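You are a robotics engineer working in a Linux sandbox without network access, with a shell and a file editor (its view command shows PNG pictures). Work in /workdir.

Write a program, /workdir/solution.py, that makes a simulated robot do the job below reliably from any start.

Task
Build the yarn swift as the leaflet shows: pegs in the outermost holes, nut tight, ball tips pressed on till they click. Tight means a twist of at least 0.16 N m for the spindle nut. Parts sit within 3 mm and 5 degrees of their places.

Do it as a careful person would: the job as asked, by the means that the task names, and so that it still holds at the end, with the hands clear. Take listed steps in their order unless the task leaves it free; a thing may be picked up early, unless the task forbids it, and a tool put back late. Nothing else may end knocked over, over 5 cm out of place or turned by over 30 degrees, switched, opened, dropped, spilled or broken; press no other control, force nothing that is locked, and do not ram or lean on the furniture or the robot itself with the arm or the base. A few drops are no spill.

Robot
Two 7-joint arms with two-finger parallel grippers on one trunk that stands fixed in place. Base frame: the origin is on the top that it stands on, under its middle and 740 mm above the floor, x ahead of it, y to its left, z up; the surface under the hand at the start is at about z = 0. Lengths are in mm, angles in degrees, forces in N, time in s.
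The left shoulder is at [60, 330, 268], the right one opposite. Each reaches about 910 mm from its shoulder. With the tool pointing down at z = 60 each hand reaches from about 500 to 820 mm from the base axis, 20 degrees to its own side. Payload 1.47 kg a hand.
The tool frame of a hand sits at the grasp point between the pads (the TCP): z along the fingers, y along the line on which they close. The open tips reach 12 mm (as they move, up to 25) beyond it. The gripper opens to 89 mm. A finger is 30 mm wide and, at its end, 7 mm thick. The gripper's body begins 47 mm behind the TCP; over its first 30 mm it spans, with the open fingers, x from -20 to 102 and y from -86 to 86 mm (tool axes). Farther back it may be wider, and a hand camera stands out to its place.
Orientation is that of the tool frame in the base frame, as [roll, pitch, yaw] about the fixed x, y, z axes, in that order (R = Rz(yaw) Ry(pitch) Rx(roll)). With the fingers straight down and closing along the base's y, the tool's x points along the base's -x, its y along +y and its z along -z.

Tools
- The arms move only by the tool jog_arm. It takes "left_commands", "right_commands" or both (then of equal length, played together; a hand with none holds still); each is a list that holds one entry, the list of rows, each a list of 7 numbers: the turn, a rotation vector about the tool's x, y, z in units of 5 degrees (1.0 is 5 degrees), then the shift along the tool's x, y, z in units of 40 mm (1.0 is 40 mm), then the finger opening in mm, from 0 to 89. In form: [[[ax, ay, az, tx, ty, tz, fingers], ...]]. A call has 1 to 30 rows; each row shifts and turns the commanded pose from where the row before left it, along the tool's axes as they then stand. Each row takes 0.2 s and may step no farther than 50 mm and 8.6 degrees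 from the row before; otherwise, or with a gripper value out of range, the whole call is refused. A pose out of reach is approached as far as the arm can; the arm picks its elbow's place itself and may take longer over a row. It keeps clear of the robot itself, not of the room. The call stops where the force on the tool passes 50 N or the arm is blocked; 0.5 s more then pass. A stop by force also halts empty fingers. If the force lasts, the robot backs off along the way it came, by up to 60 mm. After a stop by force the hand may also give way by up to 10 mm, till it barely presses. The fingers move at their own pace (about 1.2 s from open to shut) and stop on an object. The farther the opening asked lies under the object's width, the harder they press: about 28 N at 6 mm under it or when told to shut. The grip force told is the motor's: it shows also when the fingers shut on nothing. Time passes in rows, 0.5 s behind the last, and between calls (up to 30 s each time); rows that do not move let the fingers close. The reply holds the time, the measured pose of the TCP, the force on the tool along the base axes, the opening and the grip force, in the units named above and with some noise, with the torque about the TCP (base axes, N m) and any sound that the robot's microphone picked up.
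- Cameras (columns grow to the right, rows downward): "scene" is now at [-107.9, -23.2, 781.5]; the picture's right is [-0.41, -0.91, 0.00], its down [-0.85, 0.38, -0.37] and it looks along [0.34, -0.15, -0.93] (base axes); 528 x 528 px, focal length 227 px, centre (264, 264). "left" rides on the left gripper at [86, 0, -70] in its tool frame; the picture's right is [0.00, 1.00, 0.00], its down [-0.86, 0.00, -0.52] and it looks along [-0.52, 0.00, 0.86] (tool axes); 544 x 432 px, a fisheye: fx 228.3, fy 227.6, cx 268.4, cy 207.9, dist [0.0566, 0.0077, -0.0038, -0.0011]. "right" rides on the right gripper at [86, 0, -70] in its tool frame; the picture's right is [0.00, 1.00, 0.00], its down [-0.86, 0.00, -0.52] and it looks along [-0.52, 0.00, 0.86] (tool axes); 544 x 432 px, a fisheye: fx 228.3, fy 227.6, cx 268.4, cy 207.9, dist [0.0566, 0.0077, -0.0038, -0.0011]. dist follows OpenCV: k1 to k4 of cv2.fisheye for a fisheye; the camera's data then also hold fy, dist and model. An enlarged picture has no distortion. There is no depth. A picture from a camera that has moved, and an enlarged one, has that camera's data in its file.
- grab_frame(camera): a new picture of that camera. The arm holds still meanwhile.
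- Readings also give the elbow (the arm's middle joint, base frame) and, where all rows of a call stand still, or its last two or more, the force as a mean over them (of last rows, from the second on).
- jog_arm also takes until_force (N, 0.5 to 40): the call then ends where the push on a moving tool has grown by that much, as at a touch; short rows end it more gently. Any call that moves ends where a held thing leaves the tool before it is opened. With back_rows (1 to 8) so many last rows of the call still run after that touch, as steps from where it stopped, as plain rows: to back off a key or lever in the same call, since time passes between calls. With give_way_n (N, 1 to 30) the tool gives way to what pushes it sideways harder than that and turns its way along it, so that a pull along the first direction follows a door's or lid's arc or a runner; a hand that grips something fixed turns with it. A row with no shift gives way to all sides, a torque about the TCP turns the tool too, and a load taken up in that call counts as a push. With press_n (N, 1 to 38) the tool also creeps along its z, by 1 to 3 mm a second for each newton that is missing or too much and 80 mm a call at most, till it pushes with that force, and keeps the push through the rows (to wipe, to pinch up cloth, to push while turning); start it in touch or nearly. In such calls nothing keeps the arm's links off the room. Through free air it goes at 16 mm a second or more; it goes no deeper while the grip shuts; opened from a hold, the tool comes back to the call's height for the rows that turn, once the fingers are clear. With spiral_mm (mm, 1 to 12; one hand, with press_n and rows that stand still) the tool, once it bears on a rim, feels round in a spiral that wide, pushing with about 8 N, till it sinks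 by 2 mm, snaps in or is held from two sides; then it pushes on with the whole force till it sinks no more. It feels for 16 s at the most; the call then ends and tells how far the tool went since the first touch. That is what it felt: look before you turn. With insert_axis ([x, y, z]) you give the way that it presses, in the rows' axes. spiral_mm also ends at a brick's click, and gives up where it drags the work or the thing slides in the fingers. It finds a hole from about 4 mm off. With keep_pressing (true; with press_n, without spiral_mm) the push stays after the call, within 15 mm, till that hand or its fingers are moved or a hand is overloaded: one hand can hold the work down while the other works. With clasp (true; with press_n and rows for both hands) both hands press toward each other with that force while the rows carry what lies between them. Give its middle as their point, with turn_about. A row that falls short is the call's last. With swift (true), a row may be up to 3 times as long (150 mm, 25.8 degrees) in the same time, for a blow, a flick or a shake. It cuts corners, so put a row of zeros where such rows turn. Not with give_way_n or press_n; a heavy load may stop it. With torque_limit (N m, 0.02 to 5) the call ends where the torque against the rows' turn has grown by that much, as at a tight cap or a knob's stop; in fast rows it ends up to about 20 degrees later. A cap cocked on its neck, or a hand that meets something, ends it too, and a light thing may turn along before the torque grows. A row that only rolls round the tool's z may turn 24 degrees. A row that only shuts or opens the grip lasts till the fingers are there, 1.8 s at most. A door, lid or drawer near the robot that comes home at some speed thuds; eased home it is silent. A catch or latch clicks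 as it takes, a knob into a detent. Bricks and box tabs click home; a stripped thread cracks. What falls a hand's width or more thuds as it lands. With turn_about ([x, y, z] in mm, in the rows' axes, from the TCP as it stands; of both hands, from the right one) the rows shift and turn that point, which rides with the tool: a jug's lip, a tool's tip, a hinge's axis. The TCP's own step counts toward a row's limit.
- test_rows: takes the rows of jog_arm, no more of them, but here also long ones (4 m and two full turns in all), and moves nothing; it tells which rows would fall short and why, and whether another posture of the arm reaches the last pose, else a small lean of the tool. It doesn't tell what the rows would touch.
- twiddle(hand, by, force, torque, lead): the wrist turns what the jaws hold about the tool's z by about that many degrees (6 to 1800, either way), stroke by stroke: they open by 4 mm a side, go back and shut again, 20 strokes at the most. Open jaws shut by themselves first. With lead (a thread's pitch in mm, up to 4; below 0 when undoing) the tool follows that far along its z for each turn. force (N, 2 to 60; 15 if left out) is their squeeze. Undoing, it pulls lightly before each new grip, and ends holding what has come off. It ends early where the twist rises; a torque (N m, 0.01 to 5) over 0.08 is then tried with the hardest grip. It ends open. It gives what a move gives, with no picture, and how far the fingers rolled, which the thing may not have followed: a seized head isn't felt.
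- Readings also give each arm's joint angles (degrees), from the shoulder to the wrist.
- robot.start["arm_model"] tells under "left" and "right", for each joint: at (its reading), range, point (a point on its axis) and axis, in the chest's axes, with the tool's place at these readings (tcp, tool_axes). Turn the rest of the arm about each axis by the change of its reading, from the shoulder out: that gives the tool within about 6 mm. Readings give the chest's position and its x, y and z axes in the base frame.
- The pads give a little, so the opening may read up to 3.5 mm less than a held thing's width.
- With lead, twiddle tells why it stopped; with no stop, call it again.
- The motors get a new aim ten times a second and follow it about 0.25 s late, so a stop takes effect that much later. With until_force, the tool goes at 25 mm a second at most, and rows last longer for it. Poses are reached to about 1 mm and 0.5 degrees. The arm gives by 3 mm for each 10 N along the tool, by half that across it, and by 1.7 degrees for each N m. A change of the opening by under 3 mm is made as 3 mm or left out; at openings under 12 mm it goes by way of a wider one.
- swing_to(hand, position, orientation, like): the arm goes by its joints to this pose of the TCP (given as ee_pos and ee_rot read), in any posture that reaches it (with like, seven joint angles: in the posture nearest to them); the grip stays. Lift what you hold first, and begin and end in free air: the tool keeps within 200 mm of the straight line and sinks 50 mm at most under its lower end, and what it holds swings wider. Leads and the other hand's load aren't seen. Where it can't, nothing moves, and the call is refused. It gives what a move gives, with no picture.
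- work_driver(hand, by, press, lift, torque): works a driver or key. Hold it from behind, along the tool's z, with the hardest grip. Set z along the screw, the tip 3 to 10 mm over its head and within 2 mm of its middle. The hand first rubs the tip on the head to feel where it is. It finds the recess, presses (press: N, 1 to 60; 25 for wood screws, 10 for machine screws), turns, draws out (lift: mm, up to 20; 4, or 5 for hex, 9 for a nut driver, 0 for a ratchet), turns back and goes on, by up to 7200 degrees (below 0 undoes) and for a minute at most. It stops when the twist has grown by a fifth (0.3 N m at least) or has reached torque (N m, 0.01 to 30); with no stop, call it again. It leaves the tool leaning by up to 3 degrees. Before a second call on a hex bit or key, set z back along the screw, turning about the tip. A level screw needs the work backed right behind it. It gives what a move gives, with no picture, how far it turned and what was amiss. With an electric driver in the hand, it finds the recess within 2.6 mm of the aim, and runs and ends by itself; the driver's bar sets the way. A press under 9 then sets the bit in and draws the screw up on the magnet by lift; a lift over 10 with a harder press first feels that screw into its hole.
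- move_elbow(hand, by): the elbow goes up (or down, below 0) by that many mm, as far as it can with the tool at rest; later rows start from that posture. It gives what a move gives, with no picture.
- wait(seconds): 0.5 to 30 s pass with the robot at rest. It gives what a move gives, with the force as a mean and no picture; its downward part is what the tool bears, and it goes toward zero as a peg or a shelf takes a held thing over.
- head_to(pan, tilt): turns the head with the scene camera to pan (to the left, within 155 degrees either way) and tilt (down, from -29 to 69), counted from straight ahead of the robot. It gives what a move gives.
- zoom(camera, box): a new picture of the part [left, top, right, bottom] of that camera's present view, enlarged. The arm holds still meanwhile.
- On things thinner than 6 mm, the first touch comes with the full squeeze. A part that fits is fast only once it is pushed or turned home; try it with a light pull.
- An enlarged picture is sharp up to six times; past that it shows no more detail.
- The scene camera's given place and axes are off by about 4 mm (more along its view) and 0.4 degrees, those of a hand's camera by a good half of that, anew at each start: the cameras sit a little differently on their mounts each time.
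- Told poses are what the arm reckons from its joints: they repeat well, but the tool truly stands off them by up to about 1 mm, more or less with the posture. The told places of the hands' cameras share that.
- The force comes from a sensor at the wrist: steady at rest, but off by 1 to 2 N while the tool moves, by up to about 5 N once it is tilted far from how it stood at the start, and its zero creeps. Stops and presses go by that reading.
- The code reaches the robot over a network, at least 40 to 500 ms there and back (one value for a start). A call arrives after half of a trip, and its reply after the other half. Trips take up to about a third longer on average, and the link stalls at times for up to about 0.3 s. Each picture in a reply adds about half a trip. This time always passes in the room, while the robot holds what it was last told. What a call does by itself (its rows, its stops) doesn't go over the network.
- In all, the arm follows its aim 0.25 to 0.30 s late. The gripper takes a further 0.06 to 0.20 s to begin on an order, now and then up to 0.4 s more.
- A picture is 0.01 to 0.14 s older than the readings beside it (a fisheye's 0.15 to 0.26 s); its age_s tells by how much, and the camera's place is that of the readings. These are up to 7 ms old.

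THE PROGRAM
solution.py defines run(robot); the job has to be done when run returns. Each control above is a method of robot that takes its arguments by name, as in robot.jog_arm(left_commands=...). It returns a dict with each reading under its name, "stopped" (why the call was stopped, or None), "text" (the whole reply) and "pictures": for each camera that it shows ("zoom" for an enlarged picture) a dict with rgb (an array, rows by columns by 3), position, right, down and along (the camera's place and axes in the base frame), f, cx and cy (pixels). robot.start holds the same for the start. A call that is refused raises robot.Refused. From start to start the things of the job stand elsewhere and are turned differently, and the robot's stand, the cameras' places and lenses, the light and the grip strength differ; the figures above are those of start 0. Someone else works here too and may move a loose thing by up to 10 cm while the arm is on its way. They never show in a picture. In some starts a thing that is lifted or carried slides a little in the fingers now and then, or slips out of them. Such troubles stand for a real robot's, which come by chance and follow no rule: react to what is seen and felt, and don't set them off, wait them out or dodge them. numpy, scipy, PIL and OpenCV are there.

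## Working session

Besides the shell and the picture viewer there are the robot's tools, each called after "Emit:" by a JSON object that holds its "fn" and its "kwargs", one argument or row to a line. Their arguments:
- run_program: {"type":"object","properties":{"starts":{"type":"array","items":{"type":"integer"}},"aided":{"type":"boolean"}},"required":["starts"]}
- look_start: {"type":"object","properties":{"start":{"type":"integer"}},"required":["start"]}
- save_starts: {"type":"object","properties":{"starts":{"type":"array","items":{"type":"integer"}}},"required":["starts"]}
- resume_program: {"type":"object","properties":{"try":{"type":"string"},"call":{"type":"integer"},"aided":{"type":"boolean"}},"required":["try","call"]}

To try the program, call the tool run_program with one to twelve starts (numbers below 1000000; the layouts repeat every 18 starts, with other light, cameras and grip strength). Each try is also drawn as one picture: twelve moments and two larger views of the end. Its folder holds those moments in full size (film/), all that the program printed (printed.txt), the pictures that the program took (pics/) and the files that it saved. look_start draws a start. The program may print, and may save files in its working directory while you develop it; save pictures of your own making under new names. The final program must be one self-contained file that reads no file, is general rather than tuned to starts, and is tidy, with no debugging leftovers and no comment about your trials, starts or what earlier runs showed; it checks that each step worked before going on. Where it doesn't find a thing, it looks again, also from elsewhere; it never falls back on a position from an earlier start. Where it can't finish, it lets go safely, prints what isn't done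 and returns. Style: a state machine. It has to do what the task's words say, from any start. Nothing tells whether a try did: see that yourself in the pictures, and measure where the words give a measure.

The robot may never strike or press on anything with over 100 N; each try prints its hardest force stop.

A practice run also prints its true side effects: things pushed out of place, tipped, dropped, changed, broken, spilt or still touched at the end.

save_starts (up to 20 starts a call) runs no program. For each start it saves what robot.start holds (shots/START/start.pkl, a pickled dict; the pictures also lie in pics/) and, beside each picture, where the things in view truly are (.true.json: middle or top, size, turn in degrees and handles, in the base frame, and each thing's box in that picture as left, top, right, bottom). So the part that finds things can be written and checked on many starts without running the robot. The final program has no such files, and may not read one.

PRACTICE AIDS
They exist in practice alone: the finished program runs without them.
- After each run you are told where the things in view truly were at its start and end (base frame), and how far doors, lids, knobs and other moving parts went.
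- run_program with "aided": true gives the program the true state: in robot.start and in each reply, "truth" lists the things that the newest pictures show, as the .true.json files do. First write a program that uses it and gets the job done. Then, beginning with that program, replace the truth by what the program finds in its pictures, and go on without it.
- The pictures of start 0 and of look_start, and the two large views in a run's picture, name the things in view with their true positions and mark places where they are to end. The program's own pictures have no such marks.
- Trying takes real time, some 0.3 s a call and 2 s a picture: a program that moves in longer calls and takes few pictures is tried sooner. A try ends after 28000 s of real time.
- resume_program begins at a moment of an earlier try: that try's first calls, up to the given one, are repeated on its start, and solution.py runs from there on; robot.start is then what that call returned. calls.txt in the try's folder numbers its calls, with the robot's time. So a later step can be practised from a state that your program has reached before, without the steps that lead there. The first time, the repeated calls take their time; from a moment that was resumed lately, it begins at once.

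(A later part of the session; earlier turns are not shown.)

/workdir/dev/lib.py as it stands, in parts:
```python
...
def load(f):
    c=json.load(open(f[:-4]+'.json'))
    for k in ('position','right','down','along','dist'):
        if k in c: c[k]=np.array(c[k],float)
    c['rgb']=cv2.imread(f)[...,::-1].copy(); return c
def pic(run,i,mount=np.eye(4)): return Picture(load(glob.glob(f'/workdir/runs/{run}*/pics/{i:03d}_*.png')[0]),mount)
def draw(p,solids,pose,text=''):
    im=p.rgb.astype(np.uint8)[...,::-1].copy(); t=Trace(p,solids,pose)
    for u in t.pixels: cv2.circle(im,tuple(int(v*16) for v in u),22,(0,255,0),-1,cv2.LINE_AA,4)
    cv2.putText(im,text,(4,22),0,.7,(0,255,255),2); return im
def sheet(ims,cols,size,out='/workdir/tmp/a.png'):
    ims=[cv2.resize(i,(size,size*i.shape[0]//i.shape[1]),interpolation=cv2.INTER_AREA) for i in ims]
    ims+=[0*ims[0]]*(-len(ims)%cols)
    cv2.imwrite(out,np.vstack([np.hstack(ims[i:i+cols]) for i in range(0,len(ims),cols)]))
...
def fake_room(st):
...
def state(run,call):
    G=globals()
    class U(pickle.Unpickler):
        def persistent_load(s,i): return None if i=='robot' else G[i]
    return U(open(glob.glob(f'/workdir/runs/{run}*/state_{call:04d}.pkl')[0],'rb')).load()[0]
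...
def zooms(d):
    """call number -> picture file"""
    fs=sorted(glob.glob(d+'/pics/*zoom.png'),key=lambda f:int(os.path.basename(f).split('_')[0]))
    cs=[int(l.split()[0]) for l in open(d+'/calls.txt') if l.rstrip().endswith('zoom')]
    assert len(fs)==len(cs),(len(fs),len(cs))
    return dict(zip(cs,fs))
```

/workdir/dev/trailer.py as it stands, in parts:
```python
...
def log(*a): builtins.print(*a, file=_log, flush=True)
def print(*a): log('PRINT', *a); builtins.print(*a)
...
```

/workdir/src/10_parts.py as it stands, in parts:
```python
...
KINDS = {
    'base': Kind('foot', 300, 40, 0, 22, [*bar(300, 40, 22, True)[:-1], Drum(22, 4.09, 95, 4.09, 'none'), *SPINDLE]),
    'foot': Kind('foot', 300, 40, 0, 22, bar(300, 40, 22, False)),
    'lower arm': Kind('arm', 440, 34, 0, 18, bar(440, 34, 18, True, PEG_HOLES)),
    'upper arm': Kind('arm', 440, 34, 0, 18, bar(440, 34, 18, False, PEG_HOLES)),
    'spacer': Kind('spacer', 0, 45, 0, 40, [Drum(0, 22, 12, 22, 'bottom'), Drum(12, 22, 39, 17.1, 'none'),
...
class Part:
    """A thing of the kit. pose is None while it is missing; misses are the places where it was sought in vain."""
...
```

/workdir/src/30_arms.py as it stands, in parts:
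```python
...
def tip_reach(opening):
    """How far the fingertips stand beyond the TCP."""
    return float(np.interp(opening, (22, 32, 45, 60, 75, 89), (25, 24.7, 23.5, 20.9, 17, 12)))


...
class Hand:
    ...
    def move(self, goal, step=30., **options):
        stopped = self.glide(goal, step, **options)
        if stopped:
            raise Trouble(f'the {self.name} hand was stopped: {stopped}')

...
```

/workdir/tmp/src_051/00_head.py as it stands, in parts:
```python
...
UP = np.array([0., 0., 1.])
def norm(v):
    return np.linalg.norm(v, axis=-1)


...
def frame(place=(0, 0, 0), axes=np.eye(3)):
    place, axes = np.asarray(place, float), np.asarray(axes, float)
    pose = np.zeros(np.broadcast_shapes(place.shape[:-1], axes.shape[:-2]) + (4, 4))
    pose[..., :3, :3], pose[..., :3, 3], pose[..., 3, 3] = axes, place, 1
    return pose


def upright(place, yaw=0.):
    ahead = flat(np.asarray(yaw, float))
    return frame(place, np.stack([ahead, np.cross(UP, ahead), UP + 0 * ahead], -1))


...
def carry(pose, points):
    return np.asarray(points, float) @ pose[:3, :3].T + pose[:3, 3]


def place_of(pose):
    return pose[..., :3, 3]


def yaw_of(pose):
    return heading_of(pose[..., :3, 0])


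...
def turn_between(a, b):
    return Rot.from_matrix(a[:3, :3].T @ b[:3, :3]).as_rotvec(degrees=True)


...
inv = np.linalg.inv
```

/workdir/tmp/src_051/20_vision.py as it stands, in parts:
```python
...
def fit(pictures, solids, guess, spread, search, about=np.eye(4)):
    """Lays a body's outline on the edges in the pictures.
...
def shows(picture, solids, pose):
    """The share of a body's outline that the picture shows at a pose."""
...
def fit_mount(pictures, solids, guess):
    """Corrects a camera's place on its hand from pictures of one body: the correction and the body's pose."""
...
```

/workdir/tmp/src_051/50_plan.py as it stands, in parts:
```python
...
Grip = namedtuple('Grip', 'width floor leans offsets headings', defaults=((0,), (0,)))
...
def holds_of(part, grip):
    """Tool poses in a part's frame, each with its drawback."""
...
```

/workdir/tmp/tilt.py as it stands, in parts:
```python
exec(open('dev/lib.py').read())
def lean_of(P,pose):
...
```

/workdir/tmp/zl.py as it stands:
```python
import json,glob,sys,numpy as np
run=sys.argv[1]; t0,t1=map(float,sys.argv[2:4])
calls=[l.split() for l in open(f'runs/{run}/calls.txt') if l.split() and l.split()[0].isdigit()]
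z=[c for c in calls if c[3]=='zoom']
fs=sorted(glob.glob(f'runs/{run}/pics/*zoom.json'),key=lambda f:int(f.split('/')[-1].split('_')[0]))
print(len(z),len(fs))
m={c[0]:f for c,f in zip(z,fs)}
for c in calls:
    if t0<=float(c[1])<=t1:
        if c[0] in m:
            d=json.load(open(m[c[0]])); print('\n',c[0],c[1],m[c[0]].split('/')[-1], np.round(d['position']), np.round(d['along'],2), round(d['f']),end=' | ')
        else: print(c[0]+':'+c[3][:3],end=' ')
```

```bash
cd /workdir; awk '/STATE push_in/{c++} c>=4' runs/055_start132/log.txt | grep -E "STATE|push F|heard|fit .* (check|measure_load|best_fit)|LEAN" | cut -c1-200; python3 - <<'E'
import json,glob
f=sorted(glob.glob('/workdir/runs/055_start132/pics/*'))
print(len(f), [x for x in f if 'true' in x][:3])
E
```

```text
STATE push_in call 533 built 12 ball
     push F 0.2 h 12.2 [-1.8  1.4] 
     push F 2.4 h 9.2 [ 0.3 -0.2] 
     push F 3.0 h 8.0 [ 0.3 -0.5] 
     push F 4.1 h 7.9 [ 0.6 -0.7] 
     push F 4.5 h 7.3 [ 0.2 -0.5] 
     push F 5.2 h 7.2 [ 0.4 -0.2] 
     push F 5.4 h 6.0 [0.7 0.2] 
     push F 6.1 h 5.2 [ 0.4 -0.2] 
     push F 7.6 h 5.1 [0.6 0.5] 
     push F 8.6 h 4.6 [ 0.2 -0.1] 
     push F 9.2 h 4.2 [ 0.6 -0.2] 
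  fit 55 measure_load sup 0.81 n 63 at [ 422.6 -443.1  180.8] d [ 0.  -0.6 -1. ] [0. 0. 0.]
STATE press_home call 549 built 12 ball
     push F 0.0 h 8.2 [-0.8  1.1] 
     push F 2.1 h 4.8 [0.5 0.2] 
     push F 4.4 h 4.0 [ 0.4 -0. ] 
     push F 7.3 h 4.0 [0.6 0. ] 
     push F 10.3 h 3.2 [ 1.1 -0.9] 
     push F 12.9 h 2.4 [ 1.1 -0.7] 
  564 982s jog_a r 2  [ 435.  -454.5  202.1] [-177.1    4.8  -14.2] F [ 1.2 -1.2 13. ] T [-3 -1 -1] w 0.0 22.2 heard: snap
     push F 12.4 h -1.6 [ 1.2 -0.5] 
STATE check call 566 built 12 ball
  fit 56 check sup 1.00 n 64 at [ 420.7 -441.4  177.5] d [-2.  1.  0.] [0. 0. 0.]
STATE right_peg call 569 built 12 ball
  fit 57 best_fit sup 0.93 n 108 at [ 421.4 -441.5   88. ] d [ 0.7 -0.1  0. ] [0. 0. 0.]
  fit 58 best_fit sup 0.93 n 108 at [ 421.4 -441.5   88. ] d [ 0.7 -0.1  0. ] [0. 0. 0.]
  fit 59 best_fit sup 0.93 n 108 at [ 421.4 -441.5   88. ] d [ 0.7 -0.1  0. ] [0. 0. 0.]
LEAN [ 0.7 -0.1  0. ] truth [('yarn peg', [421.0, -443.0, 130.0], 0), ('ball tip', [421.0, -443.0, 189.0], 1)]
STATE tick_off call 570 built 12 ball
STATE choose call 570 built 13 ball
STATE approach call 570 built 13 ball
STATE pick call 574 built 13 ball
  fit 61 measure_load sup 0.99 n 59 at [ 175.8 -717.3    0. ] d [-0.3  0.1  0. ] [0. 0. 0.]
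STATE bring call 583 built 13 ball
  fit 62 measure_load sup 0.91 n 58 at [ 133.6 -167.6  236.3] d [ 0.  -0.2 -1.5] [0. 0. 0.]
  fit 63 best_fit sup 0.22 n 69 at [ 136.6 -163.9   88. ] d [ 3.6 -2.8  0. ] [0. 0. 0.]
  fit 64 best_fit sup 0.83 n 69 at [ 138.3 -160.5   88. ] d [ 6.9 -4.7  0. ] [0. 0. 0.]
  fit 65 best_fit sup 0.83 n 69 at [ 138.3 -160.5   88. ] d [ 6.9 -4.7  0. ] [0. 0. 0.]
STATE push_in call 587 built 13 ball
     push F 1.0 h 11.5 [ 1.6 -1.1] 
     push F 1.7 h 8.5 [-0.5  0.4] 
     push F 2.1 h 7.8 [-0.6  0.4] 
     push F 2.5 h 6.7 [0.2 0.4] 
     push F 2.9 h 6.0 [0.2 0.5] 
     push F 3.7 h 5.3 [0.3 0.6] 
     push F 4.5 h 5.2 [0.  0.1] 
     push F 5.5 h 4.5 [0.  0.8] 
     push F 5.7 h 4.0 [-0.2  0.8] 
  fit 66 measure_load sup 0.95 n 58 at [ 138.6 -160.1  181.8] d [0.  0.  0.5] [0. 0. 0.]
STATE press_home call 601 built 13 ball
     push F -0.1 h 8.9 [ 1.4 -1.1] 
     push F 1.8 h 5.3 [0.3 0.4] 
     push F 4.7 h 4.7 [0.1 0.7] 
     push F 7.0 h 3.3 [0.1 0.7] 
  616 1054s jog_a r 2  [ 128.  -149.1  205.8] [177.3   5.1 107.9] F [-1.   1.2  7.4] T [ 0  1 -2] w 0.0 22.3 heard: snap
     push F 6.8 h -0.1 [0. 1.] 
STATE check call 618 built 13 ball
  fit 67 check sup 0.98 n 64 at [ 140.6 -162.2  177.5] d [-2.2 -1.7  0. ] [0. 0. 0.]
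STATE right_peg call 621 built 13 ball
  fit 68 best_fit sup 0.95 n 108 at [ 139.  -159.9   88. ] d [-1.5  2.2  0. ] [0. 0. 0.]
  fit 69 best_fit sup 0.95 n 108 at [ 139.  -159.9   88. ] d [-1.5  2.2  0. ] [0. 0. 0.]
  fit 70 best_fit sup 0.95 n 108 at [ 139.1 -159.9   88. ] d [-1.5  2.2  0. ] [0. 0. 0.]
LEAN [-1.5  2.2  0. ] truth [('yarn peg', [140.0, -161.0, 130.0], 1), ('ball tip', [141.0, -162.0, 190.0], 1)]
     push F 0.5 h 3.3 [ 1.9 -1.6] 
     push F 2.8 h 0.4 [0.1 1.2] 
     push F 5.3 h -0.4 [-0.6  0.9] 
     push F 8.7 h -0.8 [0.4 1.1] 
     push F 11.8 h -1.3 [0.5 1.2] 
     push F 15.0 h -1.4 [0.6 1.7] 
     push F 18.4 h -1.4 [0.5 1.1] 
     push F 18.8 h -2.6 [0.7 1.1] 
STATE check call 642 built 13 ball
  fit 71 check sup 0.98 n 64 at [ 140.3 -160.2  177.5] d [-0.7 -1.1  0. ] [0. 0. 0.]
STATE right_peg call 645 built 13 ball
  fit 72 best_fit sup 0.96 n 108 at [ 140.1 -159.7   88. ] d [-0.2  0.5  0. ] [0. 0. 0.]
  fit 73 best_fit sup 0.96 n 108 at [ 140.1 -159.7   88. ] d [-0.2  0.5  0. ] [0. 0. 0.]
  fit 74 best_fit sup 0.96 n 108 at [ 140.  -159.7   88. ] d [-0.2  0.5  0. ] [0. 0. 0.]
LEAN [-0.2  0.5  0. ] truth [('yarn peg', [141.0, -160.0, 130.0], 0), ('ball tip', [141.0, -160.0, 189.0], 0)]
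STATE tick_off call 646 built 13 ball
STATE choose call 646 built 14 ball
STATE approach call 646 built 14 ball
STATE pick call 651 built 14 ball
  fit 76 measure_load sup 0.98 n 62 at [  67.2 -668.     0. ] d [-0.6  0.2  0. ] [0. 0. 0.]
STATE bring call 660 built 14 ball
  fit 77 measure_load sup 0.83 n 61 at [ 423.3 -164.4  236.5] d [-0.  -0.1 -0.1] [0. 0. 0.]
  fit 78 best_fit sup 0.93 n 69 at [ 424.  -163.2   88. ] d [0.3 0.9 0. ] [0. 0. 0.]
  fit 79 best_fit sup 0.93 n 69 at [ 424.  -163.2   88. ] d [0.3 0.9 0. ] [0. 0. 0.]
  fit 80 best_fit sup 0.93 n 69 at [ 424.  -163.2   88. ] d [0.3 0.9 0. ] [0. 0. 0.]
STATE push_in call 664 built 14 ball
     push F 0.2 h 12.3 [-0.7 -1.2] 
     push F 2.2 h 8.6 [0.4 0.6] 
     push F 2.3 h 7.7 [0.5 0.7] 
     push F 2.5 h 7.0 [-0.   0.2] 
     push F 3.2 h 6.4 [ 0.1 -0. ] 
     push F 3.5 h 5.7 [0.4 0.3] 
     push F 4.1 h 4.3 [-0.4  0.3] 
  fit 81 measure_load sup 0.90 n 61 at [ 424.2 -162.6  182.8] d [0.  0.3 0.7] [0. 0. 0.]
STATE press_home call 680 built 14 ball
     push F 0.6 h 8.9 [-2.3 -1. ] 
     push F 3.0 h 6.1 [0.3 0.2] 
     push F 4.7 h 4.7 [0.8 0.8] 
     push F 6.2 h 3.4 [0.6 1.1] 
     push F 8.2 h 2.1 [0.8 0.6] 
     push F 8.8 h -0.0 [1.3 0.8] 
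  693 1159s jog_a r 2  [ 435.1 -152.4  202.7] [-178.7    5.    58.9] F [ 1.3  1.7 10. ] T [-9 -1 -1] w 0.0 22.3 heard: snap
     push F 9.7 h -2.0 [0.2 0.2] 
STATE check call 695 built 14 ball
  fit 82 check sup 0.94 n 64 at [ 421.7 -162.   177.5] d [-0.2  2.5  0. ] [0. 0. 0.]
STATE right_peg call 698 built 14 ball
  fit 83 best_fit sup 0.95 n 107 at [ 421.7 -161.5   88. ] d [0.  0.5 0. ] [0. 0. 0.]
  fit 84 best_fit sup 0.95 n 107 at [ 421.7 -161.5   88. ] d [0.  0.5 0. ] [0. 0. 0.]
  fit 85 best_fit sup 0.95 n 107 at [ 421.7 -161.5   88. ] d [0.  0.5 0. ] [0. 0. 0.]
LEAN [0.  0.5 0. ] truth [('yarn peg', [422.0, -163.0, 130.0], 0), ('ball tip', [422.0, -163.0, 189.0], 1)]
STATE tick_off call 699 built 14 ball
STATE choose call 699 built 15 ball
STATE approach call 699 built 15 ball
STATE pick call 703 built 15 ball
  fit 87 measure_load sup 0.94 n 62 at [  38.5 -581.2    0. ] d [-0.1  0.3 -0. ] [0. 0. 0.]
STATE bring call 712 built 15 ball
  fit 88 measure_load sup 0.98 n 62 at [ 138.1 -437.3  237. ] d [-0.  -0.   0.1] [0. 0. 0.]
  fit 89 best_fit sup 0.32 n 68 at [ 140.2 -440.7   88. ] d [4.5 1.6 0. ] [0. 0. 0.]
  fit 90 best_fit sup 0.93 n 68 at [ 141.7 -443.4   88. ] d [7.5 2.4 0. ] [0. 0. 0.]
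  fit 91 best_fit sup 0.93 n 68 at [ 141.7 -443.4   88. ] d [7.5 2.4 0. ] [0. 0. 0.]
STATE push_in call 715 built 15 ball
     push F 0.4 h 11.7 [1.2 1. ] 
     push F 2.2 h 8.8 [-0.4 -0.8] 
     push F 2.6 h 7.9 [-0.5 -0.9] 
     push F 3.2 h 6.8 [-0.8  0.2] 
     push F 4.1 h 6.2 [ 0. -0.] 
     push F 3.9 h 4.9 [-0.6 -0.4] 
     push F 4.6 h 5.0 [ 0.2 -0.1] 
     push F 5.0 h 4.0 [-0.3 -0.5] 
  fit 92 measure_load sup 0.97 n 62 at [ 141.1 -443.3  181.1] d [ 0. -0.  0.] [0. 0. 0.]
STATE press_home call 730 built 15 ball
     push F 0.6 h 7.7 [1.1 1.2] 
     push F 2.4 h 5.2 [-0.9 -0.8] 
     push F 4.3 h 4.0 [-0.1 -0.6] 
     push F 7.2 h 3.2 [-0.3 -0.7] 
     push F 9.8 h 1.6 [ 0.2 -0.5] 
  746 1232s jog_a r 2  [ 132.2 -457.7  202.5] [-174.2    7.6  -60.4] F [-1.1 -1.3 10.7] T [-4 10  1] w 0.0 22.6 heard: snap
     push F 10.0 h -2.3 [-0.2 -1.1] 
STATE check call 748 built 15 ball
  fit 93 check sup 0.96 n 71 at [ 138.8 -441.3  177.5] d [-3.2 -1.6  0. ] [0. 0. 0.]
STATE right_peg call 751 built 15 ball
  fit 94 best_fit sup 0.94 n 108 at [ 138.9 -441.1   88. ] d [0.1 0.2 0. ] [0. 0. 0.]
  fit 95 best_fit sup 0.94 n 108 at [ 138.9 -441.1   88. ] d [0.1 0.2 0. ] [0. 0. 0.]
  fit 96 best_fit sup 0.94 n 108 at [ 138.9 -441.1   88. ] d [0.1 0.2 0. ] [0. 0. 0.]
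LEAN [0.1 0.2 0. ] truth [('yarn peg', [138.0, -442.0, 130.0], 0), ('ball tip', [139.0, -443.0, 190.0], 5)]
STATE tick_off call 752 built 15 ball
STATE measure_swift call 752 built 16 ball
STATE square_cross call 755 built 16 ball
STATE choose call 755 built 16 ball
STATE finish call 755 built 16 ball
116 []
```

```bash
cd /workdir; cat runs/053_start143/printed.txt; cat > tmp/v.py <<'E'
exec(open('dev/lib.py').read())
r='053_start143'
def im(i):
    x=pic(r,i).rgb.astype(np.uint8)[...,::-1].copy(); cv2.putText(x,str(i),(4,30),0,1,(0,255,255),2); return x
sheet([im(i) for i in (168,169,175,176,207,213,214,244,251,252,363,369)],4,360)
E
python3 tmp/v.py; python3 tmp/zl.py 053_start143 0 100000 | awk '$1>125 && $1<345' | cut -c1-150
```

```text
the lower arm is not in the fingers as it was taken
the lower arm is not in the fingers as it was taken
the lower arm is not in the fingers as it was taken
the lower arm is not in the fingers as it was taken
the lower arm did not go down to its place
the lower arm is not in the fingers as it was taken
the lower arm did not go down to its place
the lower arm is not in the fingers as it was taken
the ball has caught on an edge
The yarn swift is built.
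149 149
1:swi 2:swi 3:swi 
 126 212.6 152_zoom.json [386. 182. 235.] [-0.5   0.12 -0.86] 1558 | 
 127 213.1 153_zoom.json [386. 182. 235.] [-0.5   0.12 -0.86] 1222 | 128:swi 129:swi 130:jog 
 131 218.4 157_zoom.json [344. 593. 166.] [-0.51 -0.05 -0.86] 718 | 132:swi 133:jog 
 134 221.4 161_zoom.json [343. 494. 166.] [-0.51 -0.1  -0.86] 765 | 135:jog 136:jog 137:jog 138:jog 139:jog 140:jog 
 141 230.7 168_zoom.json [344. 494.  97.] [-0.5  -0.1  -0.86] 807 | 
 142 230.9 169_zoom.json [344. 494.  97.] [-0.5  -0.1  -0.86] 290 | 143:jog 144:jog 145:swi 146:swi 
 147 239.4 175_zoom.json [387.  69. 241.] [-0.28  0.44 -0.85] 807 | 
 148 239.6 176_zoom.json [387.  69. 241.] [-0.28  0.44 -0.85] 290 | 149:jog 150:jog 151:swi 
 152 242.7 180_zoom.json [387.  69. 241.] [-0.28  0.44 -0.85] 807 | 
 153 242.8 181_zoom.json [387.  69. 241.] [-0.28  0.44 -0.85] 290 | 154:jog 155:jog 156:swi 157:swi 158:jog 159:jog 160:jog 161:jog 162:jog 163:jog 16
 165 261.4 194_zoom.json [377. 247. 270.] [-0.44 -0.27 -0.86] 1691 | 
 166 261.8 195_zoom.json [378. 247. 270.] [-0.44 -0.28 -0.85] 290 | 167:swi 168:jog 
 169 266.4 199_zoom.json [344. 495. 166.] [-0.51 -0.11 -0.85] 765 | 170:jog 171:jog 172:jog 173:jog 174:jog 175:jog 
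 176 275.7 207_zoom.json [343. 495.  96.] [-0.51 -0.11 -0.85] 804 | 
 177 275.9 208_zoom.json [343. 495.  96.] [-0.51 -0.11 -0.85] 290 | 178:jog 179:jog 180:swi 181:swi 
 182 283.8 213_zoom.json [388.  68. 242.] [-0.27  0.44 -0.86] 788 | 
 183 283.9 214_zoom.json [388.  69. 242.] [-0.27  0.44 -0.86] 290 | 184:jog 185:jog 186:swi 
 187 287.0 218_zoom.json [388.  69. 242.] [-0.27  0.44 -0.86] 788 | 
 188 287.2 219_zoom.json [388.  69. 242.] [-0.27  0.44 -0.86] 290 | 189:jog 190:jog 191:swi 192:swi 193:jog 194:jog 195:jog 196:jog 197:jog 198:jog 19
 200 304.4 232_zoom.json [377. 247. 270.] [-0.44 -0.27 -0.86] 1691 | 
 201 304.9 233_zoom.json [378. 247. 270.] [-0.44 -0.28 -0.86] 290 | 202:swi 203:jog 
 204 309.4 237_zoom.json [343. 496. 166.] [-0.51 -0.11 -0.85] 765 | 205:jog 206:jog 207:jog 208:jog 209:jog 210:jog 
 211 318.6 244_zoom.json [341. 497.  97.] [-0.51 -0.11 -0.85] 807 | 
 212 318.8 245_zoom.json [341. 497.  97.] [-0.51 -0.11 -0.85] 290 | 213:jog 214:jog 215:swi 216:swi 
 217 326.5 251_zoom.json [388.  69. 241.] [-0.27  0.44 -0.86] 811 | 
 218 326.7 252_zoom.json [388.  69. 241.] [-0.27  0.44 -0.86] 290 | 219:jog 220:jog 221:jog 222:jog 223:jog 224:jog 225:jog 226:jog 227:jog 228:jog 22
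 240 375.9 276_zoom.json [387.  69. 242.] [-0.27  0.44 -0.86] 791 | 
 241 376.1 277_zoom.json [387.  69. 242.] [-0.27  0.44 -0.86] 290 | 242:jog 243:jog 244:swi 245:swi 246:jog 247:jog 248:jog 249:jog 250:jog 251:jog 25
 253 394.4 290_zoom.json [377. 247. 270.] [-0.44 -0.28 -0.86] 1691 | 
 254 394.8 291_zoom.json [377. 247. 270.] [-0.44 -0.28 -0.85] 290 | 255:swi 256:jog 
 257 399.4 294_zoom.json [342. 496. 166.] [-0.5  -0.11 -0.86] 765 | 258:jog 259:jog 260:jog 261:jog 262:jog 263:jog 
 264 408.7 302_zoom.json [340. 496.  96.] [-0.5  -0.11 -0.86] 788 | 
 265 408.9 303_zoom.json [340. 496.  96.] [-0.5  -0.11 -0.86] 290 | 266:jog 267:jog 268:swi 269:swi 
 270 416.7 308_zoom.json [385.  69. 241.] [-0.27  0.45 -0.85] 788 | 
 271 416.9 309_zoom.json [385.  69. 241.] [-0.27  0.45 -0.85] 290 | 272:jog 273:jog 274:jog 275:jog 276:jog 277:jog 278:jog 279:jog 280:jog 281:jog 28
 297 470.8 337_zoom.json [385.  69. 241.] [-0.27  0.44 -0.86] 824 | 
 298 471.0 338_zoom.json [385.  69. 241.] [-0.27  0.44 -0.86] 290 | 299:jog 300:jog 301:swi 302:swi 303:jog 304:jog 305:jog 306:jog 307:jog 308:jog 30
 310 490.9 351_zoom.json [377. 247. 270.] [-0.44 -0.27 -0.86] 1691 | 
 311 491.4 352_zoom.json [377. 248. 269.] [-0.44 -0.27 -0.86] 290 | 312:swi 313:jog 
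 314 496.9 355_zoom.json [340. 497. 167.] [-0.51 -0.11 -0.85] 766 | 315:jog 316:jog 317:jog 318:jog 319:jog 320:jog 
 321 506.0 363_zoom.json [339. 498.  97.] [-0.51 -0.12 -0.85] 804 | 
 322 506.2 364_zoom.json [339. 498.  97.] [-0.51 -0.12 -0.85] 290 | 323:jog 324:jog 325:swi 326:swi 
 327 514.2 369_zoom.json [380.  67. 241.] [-0.26  0.45 -0.85] 791 | 
 328 514.4 370_zoom.json [381.  67. 241.] [-0.26  0.45 -0.85] 290 | 329:jog 330:jog 331:jog 332:jog 333:jog 334:jog 335:jog 336:jog 337:jog 338:jog 33
```

View /workdir/tmp/a.png

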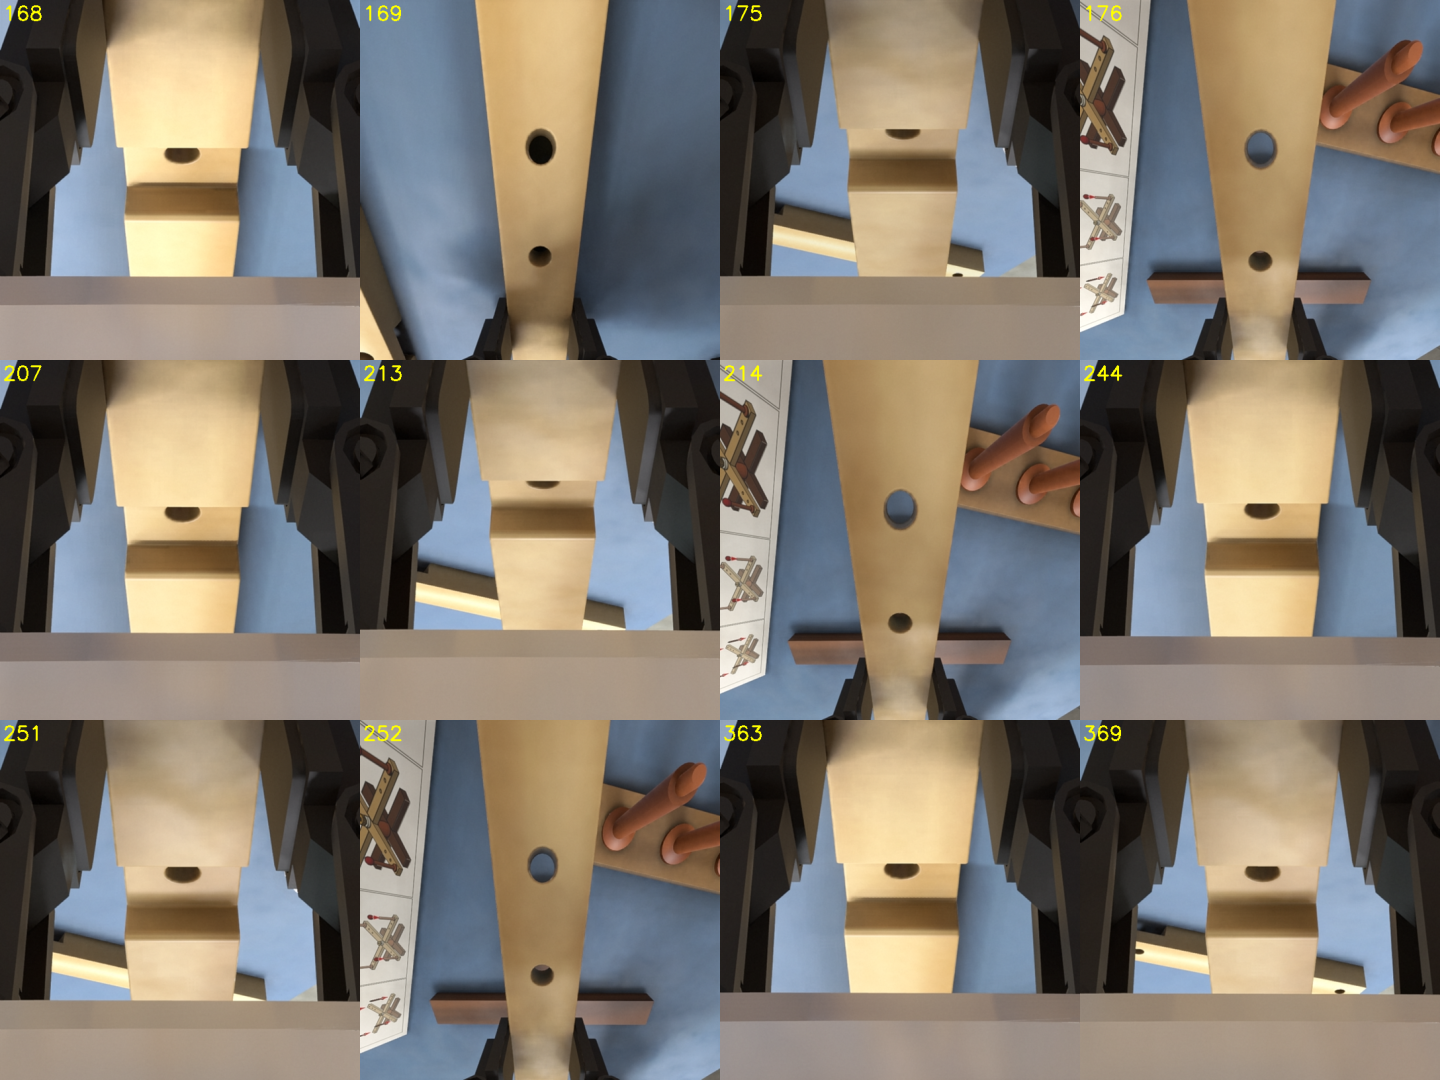

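```bash
cd /workdir; python3 tmp/zl.py 053_start143 0 100000 | awk '$1>25 && $1<62' | cut -c1-100; cat > tmp/t143.py <<'E'
exec(open('dev/lib.py').read())
r='053_start143'
d=glob.glob('runs/'+r)[0]; Z=zooms(d)
ids=[int(os.path.basename(f).split('_')[0]) for c,f in Z.items()]
import itertools
E=fake_room(0).hands[0].eye
if not os.path.exists('tmp/m143.pkl'):
    cal=[i for i in ids if 30<i<60][:8]; print(cal)
    best=None
    for k in range(len(cal)-3):
        ps=[pic(r,i) for i in cal[k:k+4]]
        tips=np.array([place_of(p.told@inv(E)) for p in ps])
        if norm(tips[:3,:2]-tips[0,:2]).max()>5: continue
        for yaw in range(-90,90,5):
            try:
                m,p=fit_mount(ps,KINDS['base'].solids,upright((*tips[1,:2],0),yaw)); s=np.mean([shows(q,KINDS['base'].solids,p) for q in ps])
                if best is None or s>best[0]: best=(s,m,p)
            except Trouble: pass
    pickle.dump(best,open('tmp/m143.pkl','wb'))
s,M,B=pickle.load(open('tmp/m143.pkl','rb')); print(s,place_of(M),place_of(B))
kind=KINDS['lower arm']; part=Part('lower arm',np.eye(4))
hold=holds_of(part,Grip(34,2,(0,),(44,),(0,)))[0][0]
def P(i):
    p=pic(r,i,M); p.gripper=(p.told@inv(E),32.5,tip_reach(32.5)); return p
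ims=[]
for a,bs in ((168,(175,180)),(207,(213,)),(244,(251,276)),(302,(308,337)),(363,(369,))):
    ps=[P(a),P(a+1)]; T=ps[0].gripper[0]; g=T@inv(hold)
    f=fit(ps,kind.solids,g,(3,.4,0,0,0,0),(5,0,0)); h=fit(ps[:1],kind.solids[-1:],f.pose,(2,1,0,0,0,0),(2,0,0))
    print(a,'whole %.2f'%f.support,place_of(inv(g)@f.pose),'hole %.2f'%h.support,place_of(inv(f.pose)@h.pose))
    lp=inv(T)@f.pose
    for b in bs:
        ps=[P(b),P(b+1)]; T=ps[0].gripper[0]; g=T@lp; pads=frame(carry(inv(lp),UP*15))
        f=fit(ps,kind.solids,g,(0,.4,3,0,2,0),(0,0,9),pads); h=fit(ps[:1],kind.solids[-1:],f.pose,(2,1,0,0,0,0),(2,0,0))
        print('   ',b,'whole %.2f'%f.support,place_of(inv(g)@f.pose),turn_between(g,f.pose),'hole %.2f'%h.support,place_of(inv(f.pose)@h.pose))
        ims+=[draw(p,kind.solids,f.pose,str(b)) for p in ps]
sheet(ims,4,360)
E
python3 tmp/t143.py
```

```text
 36 73.3 046_zoom.json [239. 142. 240.] [ 0.39  0.35 -0.85] 1016 | 37:swi 
 38 76.5 048_zoom.json [378. 160. 240.] [-0.46  0.25 -0.85] 1016 | 39:swi 
 40 79.7 051_zoom.json [314. 284. 239.] [-0.08 -0.51 -0.86] 1016 | 41:swi 
 42 81.3 053_zoom.json [314. 210. 229.] [-0.39 -0.34 -0.86] 694 | 43:swi 44:swi 45:jog 
 46 90.1 059_zoom.json [305. 741. 167.] [-0.51 -0.11 -0.85] 754 | 47:jog 48:jog 49:jog 50:jog 51:jog
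 53 99.6 067_zoom.json [305. 743.  96.] [-0.51 -0.11 -0.86] 766 | 
 54 99.8 068_zoom.json [305. 743.  96.] [-0.51 -0.11 -0.86] 339 | 55:jog 56:jog 57:swi 58:swi 
 59 108.3 075_zoom.json [432. 281. 241.] [-0.44 -0.28 -0.85] 769 | 
 60 108.5 076_zoom.json [432. 281. 241.] [-0.44 -0.28 -0.85] 336 | 61:jog 62:jog 63:jog 64:jog 65:jo
[46, 48, 51, 53, 59]
0.9545355192915674 [-0.53  1.56  4.14] [302.78 199.28   0.01]
168 whole 0.20 [-4.22  0.13  0.  ] hole 0.00 [ 0. -0.  0.]
    175 whole 0.16 [0.04 0.26 2.42] [ 0.  -0.2  0. ] hole 0.24 [-0.79 -0.31  0.  ]
    180 whole 0.16 [ 0.03 -0.02  2.02] [ 0.   -0.16 -0.  ] hole 0.24 [-1.4 -0.1  0. ]
207 whole 0.10 [-4.67  0.35  0.  ] hole 0.00 [ 0. -0.  0.]
    213 whole 0.13 [0.39 0.44 1.99] [ 0.   -1.81  0.  ] hole 0.24 [ 1.18 -0.52  0.  ]
244 whole 0.17 [-1.92  0.11  0.  ] hole 0.00 [0. 0. 0.]
    251 whole 0.11 [ 0.01  0.13 -1.96] [ 0.   -0.03  0.  ] hole 0.00 [-0.4   0.06  0.  ]
    276 whole 0.00 [ -0.12   0.67 -10.06] [-0.   0.6 -0. ] hole 0.00 [0. 0. 0.]
302 whole 0.11 [-5.08  0.2   0.  ] hole 0.00 [-0.  0. -0.]
    308 whole 0.28 [0.07 0.63 3.28] [ 0.   -0.32 -0.  ] hole 0.26 [-0.55 -1.04  0.  ]
    337 whole 0.01 [ -0.09  -0.38 -10.82] [ 0.    0.43 -0.  ] hole 0.00 [-0. -0.  0.]
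363 whole 0.15 [-3.16  0.09  0.  ] hole 0.00 [0. 0. 0.]
    369 whole 0.19 [-0.13  0.23  0.15] [-0.    0.64 -0.  ] hole 0.02 [ 0.36 -0.03  0.  ]
```

View /workdir/tmp/a.png

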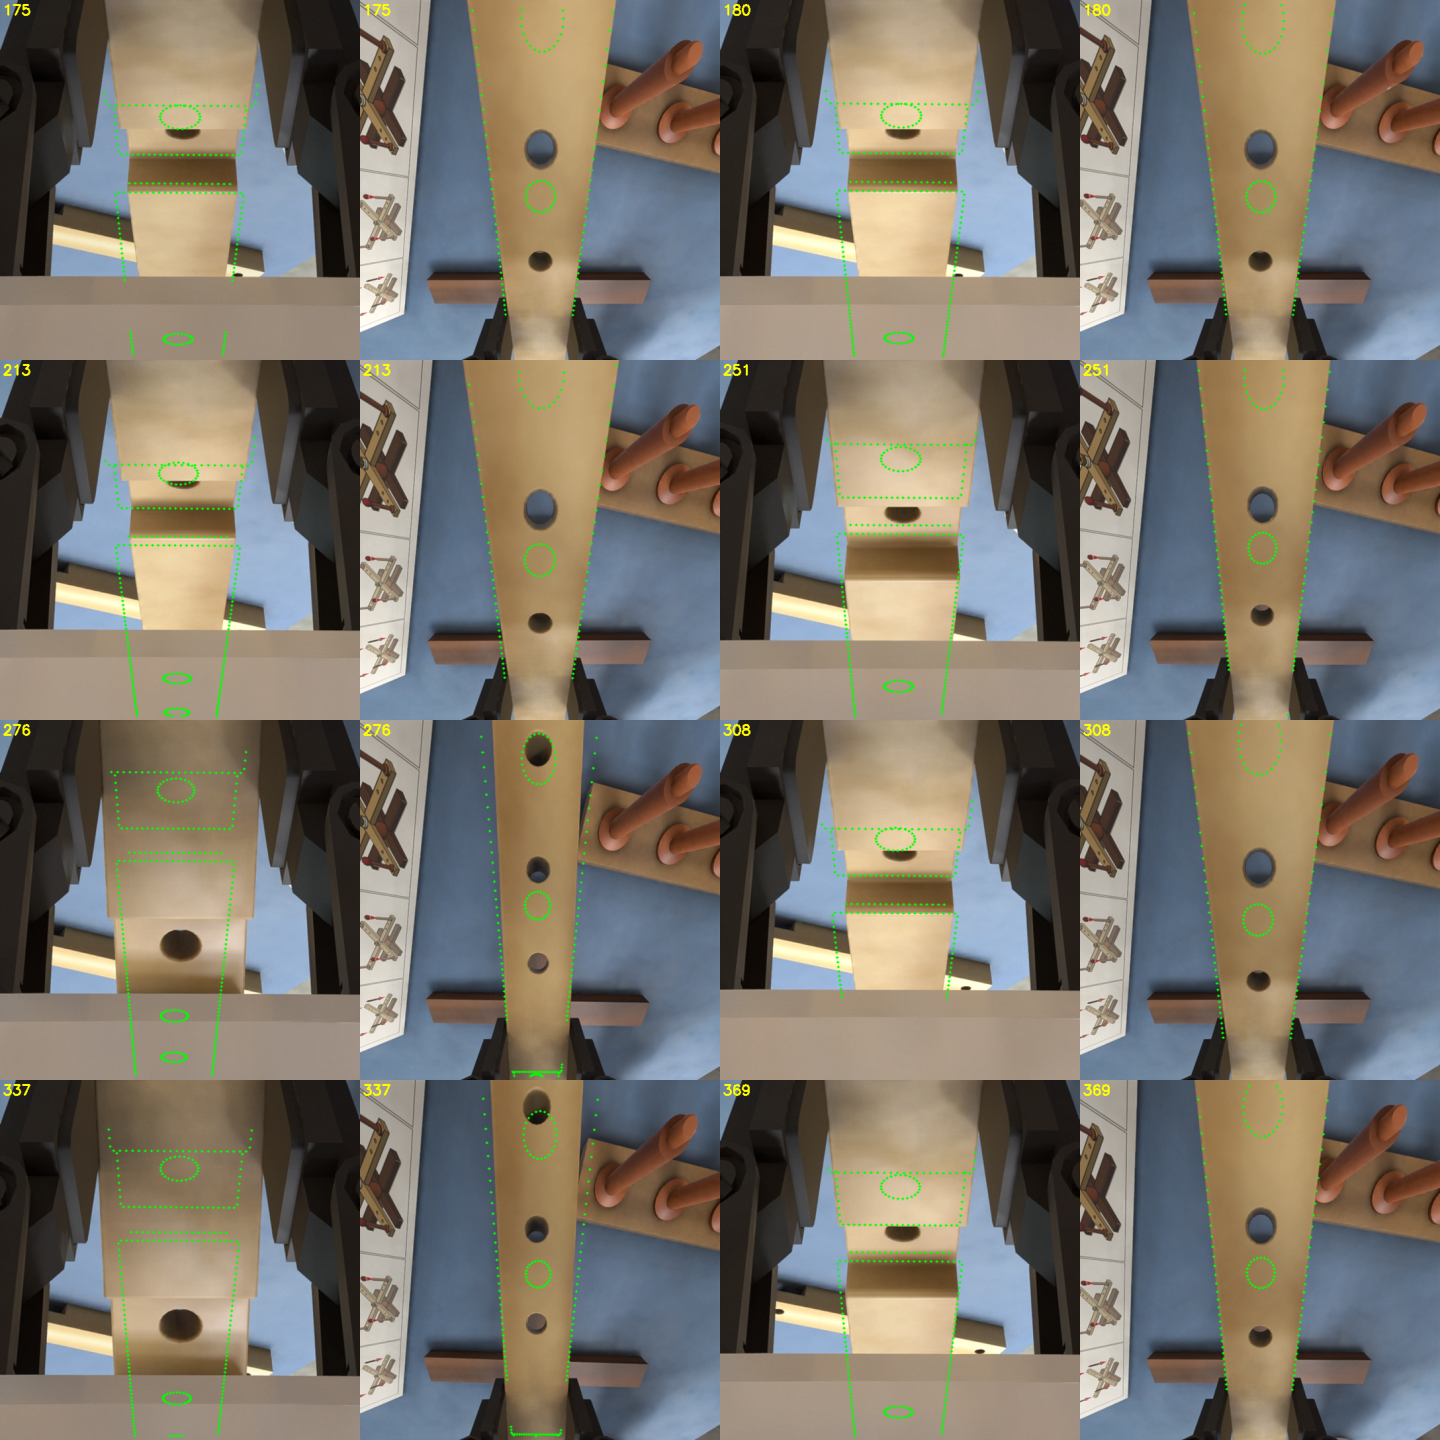

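```bash
cd /workdir; sed -i 's/(0,),(44,),(0,)/(0,),(70,),(0,)/' tmp/t143.py; python3 tmp/t143.py; cat > tmp/grips.py <<'E'
exec(open('dev/lib.py').read())
import re
for d in sorted(sum([glob.glob(f'runs/{a}*') for a in ('042','048','051')],[])):
    out=[]
    for l in open(d+'/log.txt'):
        m=re.match(r'STATE thread_on call (\d+) built (\d+) (.*arm|foot)',l)
        if m:
            j=state(d[5:],int(m[1])); h=j.move.hold; out.append('%s x%.0f head %.0f lean %.0f'%(m[3][:5],h[0,3],yaw_of(h),np.degrees(np.arctan2(-h[2,0],-h[2,2]))))
    print(d[5:],int(d.split('start')[1])%18,' | '.join(out))
E
python3 tmp/grips.py
```

```text
0.9545355192915674 [-0.53  1.56  4.14] [302.78 199.28   0.01]
168 whole 0.44 [ 0.37  0.05 -0.  ] hole 0.56 [ 0.98 -0.08  0.  ]
    175 whole 0.17 [0.16 0.37 1.31] [ 0.   -0.76  0.  ] hole 0.24 [-0.96 -1.47  0.  ]
    180 whole 0.17 [0.14 0.33 1.29] [-0.   -0.67  0.  ] hole 0.24 [-0.99 -0.1   0.  ]
207 whole 0.37 [-0.48  0.12  0.  ] hole 0.60 [ 1.02 -0.39  0.  ]
    213 whole 0.15 [0.17 1.18 5.59] [ 0.  -0.8 -0. ] hole 0.25 [ 2.08 -0.13  0.  ]
244 whole 0.22 [-0.01  0.11  0.  ] hole 0.60 [ 3.6  -0.02  0.  ]
    251 whole 0.42 [-0.06  0.   -1.34] [-0.   0.3 -0. ] hole 0.64 [ 0.83 -0.67  0.  ]
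    276 whole 0.13 [-0.92  0.24  8.9 ] [ 0.   10.85 -0.  ] hole 0.09 [-0.12 -0.22 -0.  ]
302 whole 0.45 [-0.72  0.11  0.  ] hole 0.64 [ 1.17 -0.37  0.  ]
    308 whole 0.25 [-0.    0.47  2.23] [0. 0. 0.] hole 0.24 [-0.66  1.95  0.  ]
    337 whole 0.23 [-0.88  0.4   9.94] [ 0.   11.42 -0.  ] hole 0.14 [-2.75 -0.17 -0.  ]
363 whole 0.22 [-1.65  0.08 -0.  ] hole 0.52 [ 3.86 -0.12  0.  ]
    369 whole 0.50 [ 0.21 -0.21 -1.63] [ 0.   -0.98  0.  ] hole 0.72 [ 0.29 -0.36  0.  ]
042_start88 16 foot x68 head 0 lean -0 | lower x44 head 0 lean -0 | upper x44 head 0 lean -0
042_start89 17 foot x68 head 0 lean -0 | lower x70 head 0 lean -0 | upper x44 head 0 lean -0
042_start90 0 foot x68 head 0 lean -0 | lower x44 head 0 lean -0 | upper x44 head 0 lean -0
042_start91 1 foot x68 head 0 lean -0 | lower x44 head 0 lean -0 | upper x44 head 0 lean -0
042_start92 2 foot x68 head 0 lean -0 | lower x44 head 0 lean -0 | upper x44 head 0 lean -0
042_start93 3 foot x68 head 0 lean -0 | lower x44 head 0 lean -0 | upper x44 head 0 lean -0
042_start94 4 foot x68 head 0 lean -0 | lower x44 head 0 lean -0 | upper x44 head 0 lean -0
042_start95 5 foot x68 head 0 lean -0 | lower x44 head 0 lean -0 | upper x44 head 0 lean -0
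042_start96 6 foot x68 head 0 lean -0 | lower x44 head 0 lean -0 | upper x44 head 0 lean -0
042_start97 7 foot x68 head 0 lean -0 | lower x44 head 0 lean -0 | upper x44 head 0 lean -0
042_start98 8 foot x68 head 0 lean -0 | lower x44 head 0 lean -0 | upper x44 head 0 lean -0
042_start99 9 foot x68 head 0 lean -0 | lower x44 head 0 lean -0 | upper x44 head 0 lean -0
048_start100 10 foot x68 head 0 lean -0 | lower x44 head 0 lean -0 | upper x44 head 0 lean -0
048_start101 11 foot x68 head 0 lean -0 | lower x44 head 0 lean -0 | upper x44 head 0 lean -0
048_start102 12 foot x68 head 0 lean -0 | lower x44 head 0 lean -0 | upper x44 head 0 lean -0
048_start103 13 foot x68 head 0 lean -0 | lower x44 head 0 lean -0 | upper x44 head 0 lean -0
048_start104 14 foot x68 head 0 lean -0 | lower x44 head 0 lean -0 | upper x44 head 0 lean -0
048_start105 15 foot x68 head 0 lean -0 | lower x44 head 0 lean -0 | upper x44 head 0 lean -0
048_start106 16 foot x68 head 0 lean -0 | lower x44 head 0 lean -0 | upper x44 head 0 lean -0
048_start107 17 foot x68 head 0 lean -0 | lower x70 head 0 lean -0 | upper x44 head 0 lean -0
048_start108 0 foot x68 head 0 lean -0 | lower x44 head 0 lean -0 | upper x44 head 0 lean -0
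048_start109 1 foot x68 head 0 lean -0 | lower x44 head 0 lean -0 | upper x44 head 0 lean -0
048_start110 2 foot x68 head 0 lean -0 | lower x44 head 0 lean -0 | upper x44 head 0 lean -0
048_start111 3 foot x68 head 0 lean -0 | lower x44 head 0 lean -0 | upper x44 head 0 lean -0
051_start118 10 foot x68 head 0 lean -0 | lower x44 head 0 lean -0 | upper x44 head 0 lean -0
051_start120 12 foot x68 head 0 lean -0 | lower x44 head 0 lean -0 | upper x44 head 0 lean -0
051_start124 16 foot x68 head 0 lean -0 | lower x44 head 0 lean -0 | upper x44 head 0 lean -0
051_start125 17 foot x68 head 0 lean -0 | lower x70 head 0 lean -0 | upper x44 head 0 lean -0
051_start126 0 foot x68 head 0 lean -0 | lower x44 head 0 lean -0 | upper x44 head 0 lean -0
051_start127 1 foot x68 head 0 lean -0 | lower x44 head 0 lean -0 | upper x44 head 0 lean -0
051_start128 2 foot x68 head 0 lean -0 | lower x44 head 0 lean -0 | upper x44 head 0 lean -0
051_start129 3 foot x68 head 0 lean -0 | lower x44 head 0 lean -0 | upper x44 head 0 lean -0
051_start130 4 foot x68 head 0 lean -0 | lower x44 head 0 lean -0 | upper x44 head 0 lean -0
051_start131 5 foot x68 head 0 lean -0 | lower x44 head 0 lean -0 | upper x44 head 0 lean -0
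051_start132 6 foot x68 head 0 lean -0 | lower x44 head 0 lean -0 | upper x44 head 0 lean -0
051_start133 7 foot x68 head 0 lean -0 | lower x44 head 0 lean -0 | upper x44 head 0 lean -0
```

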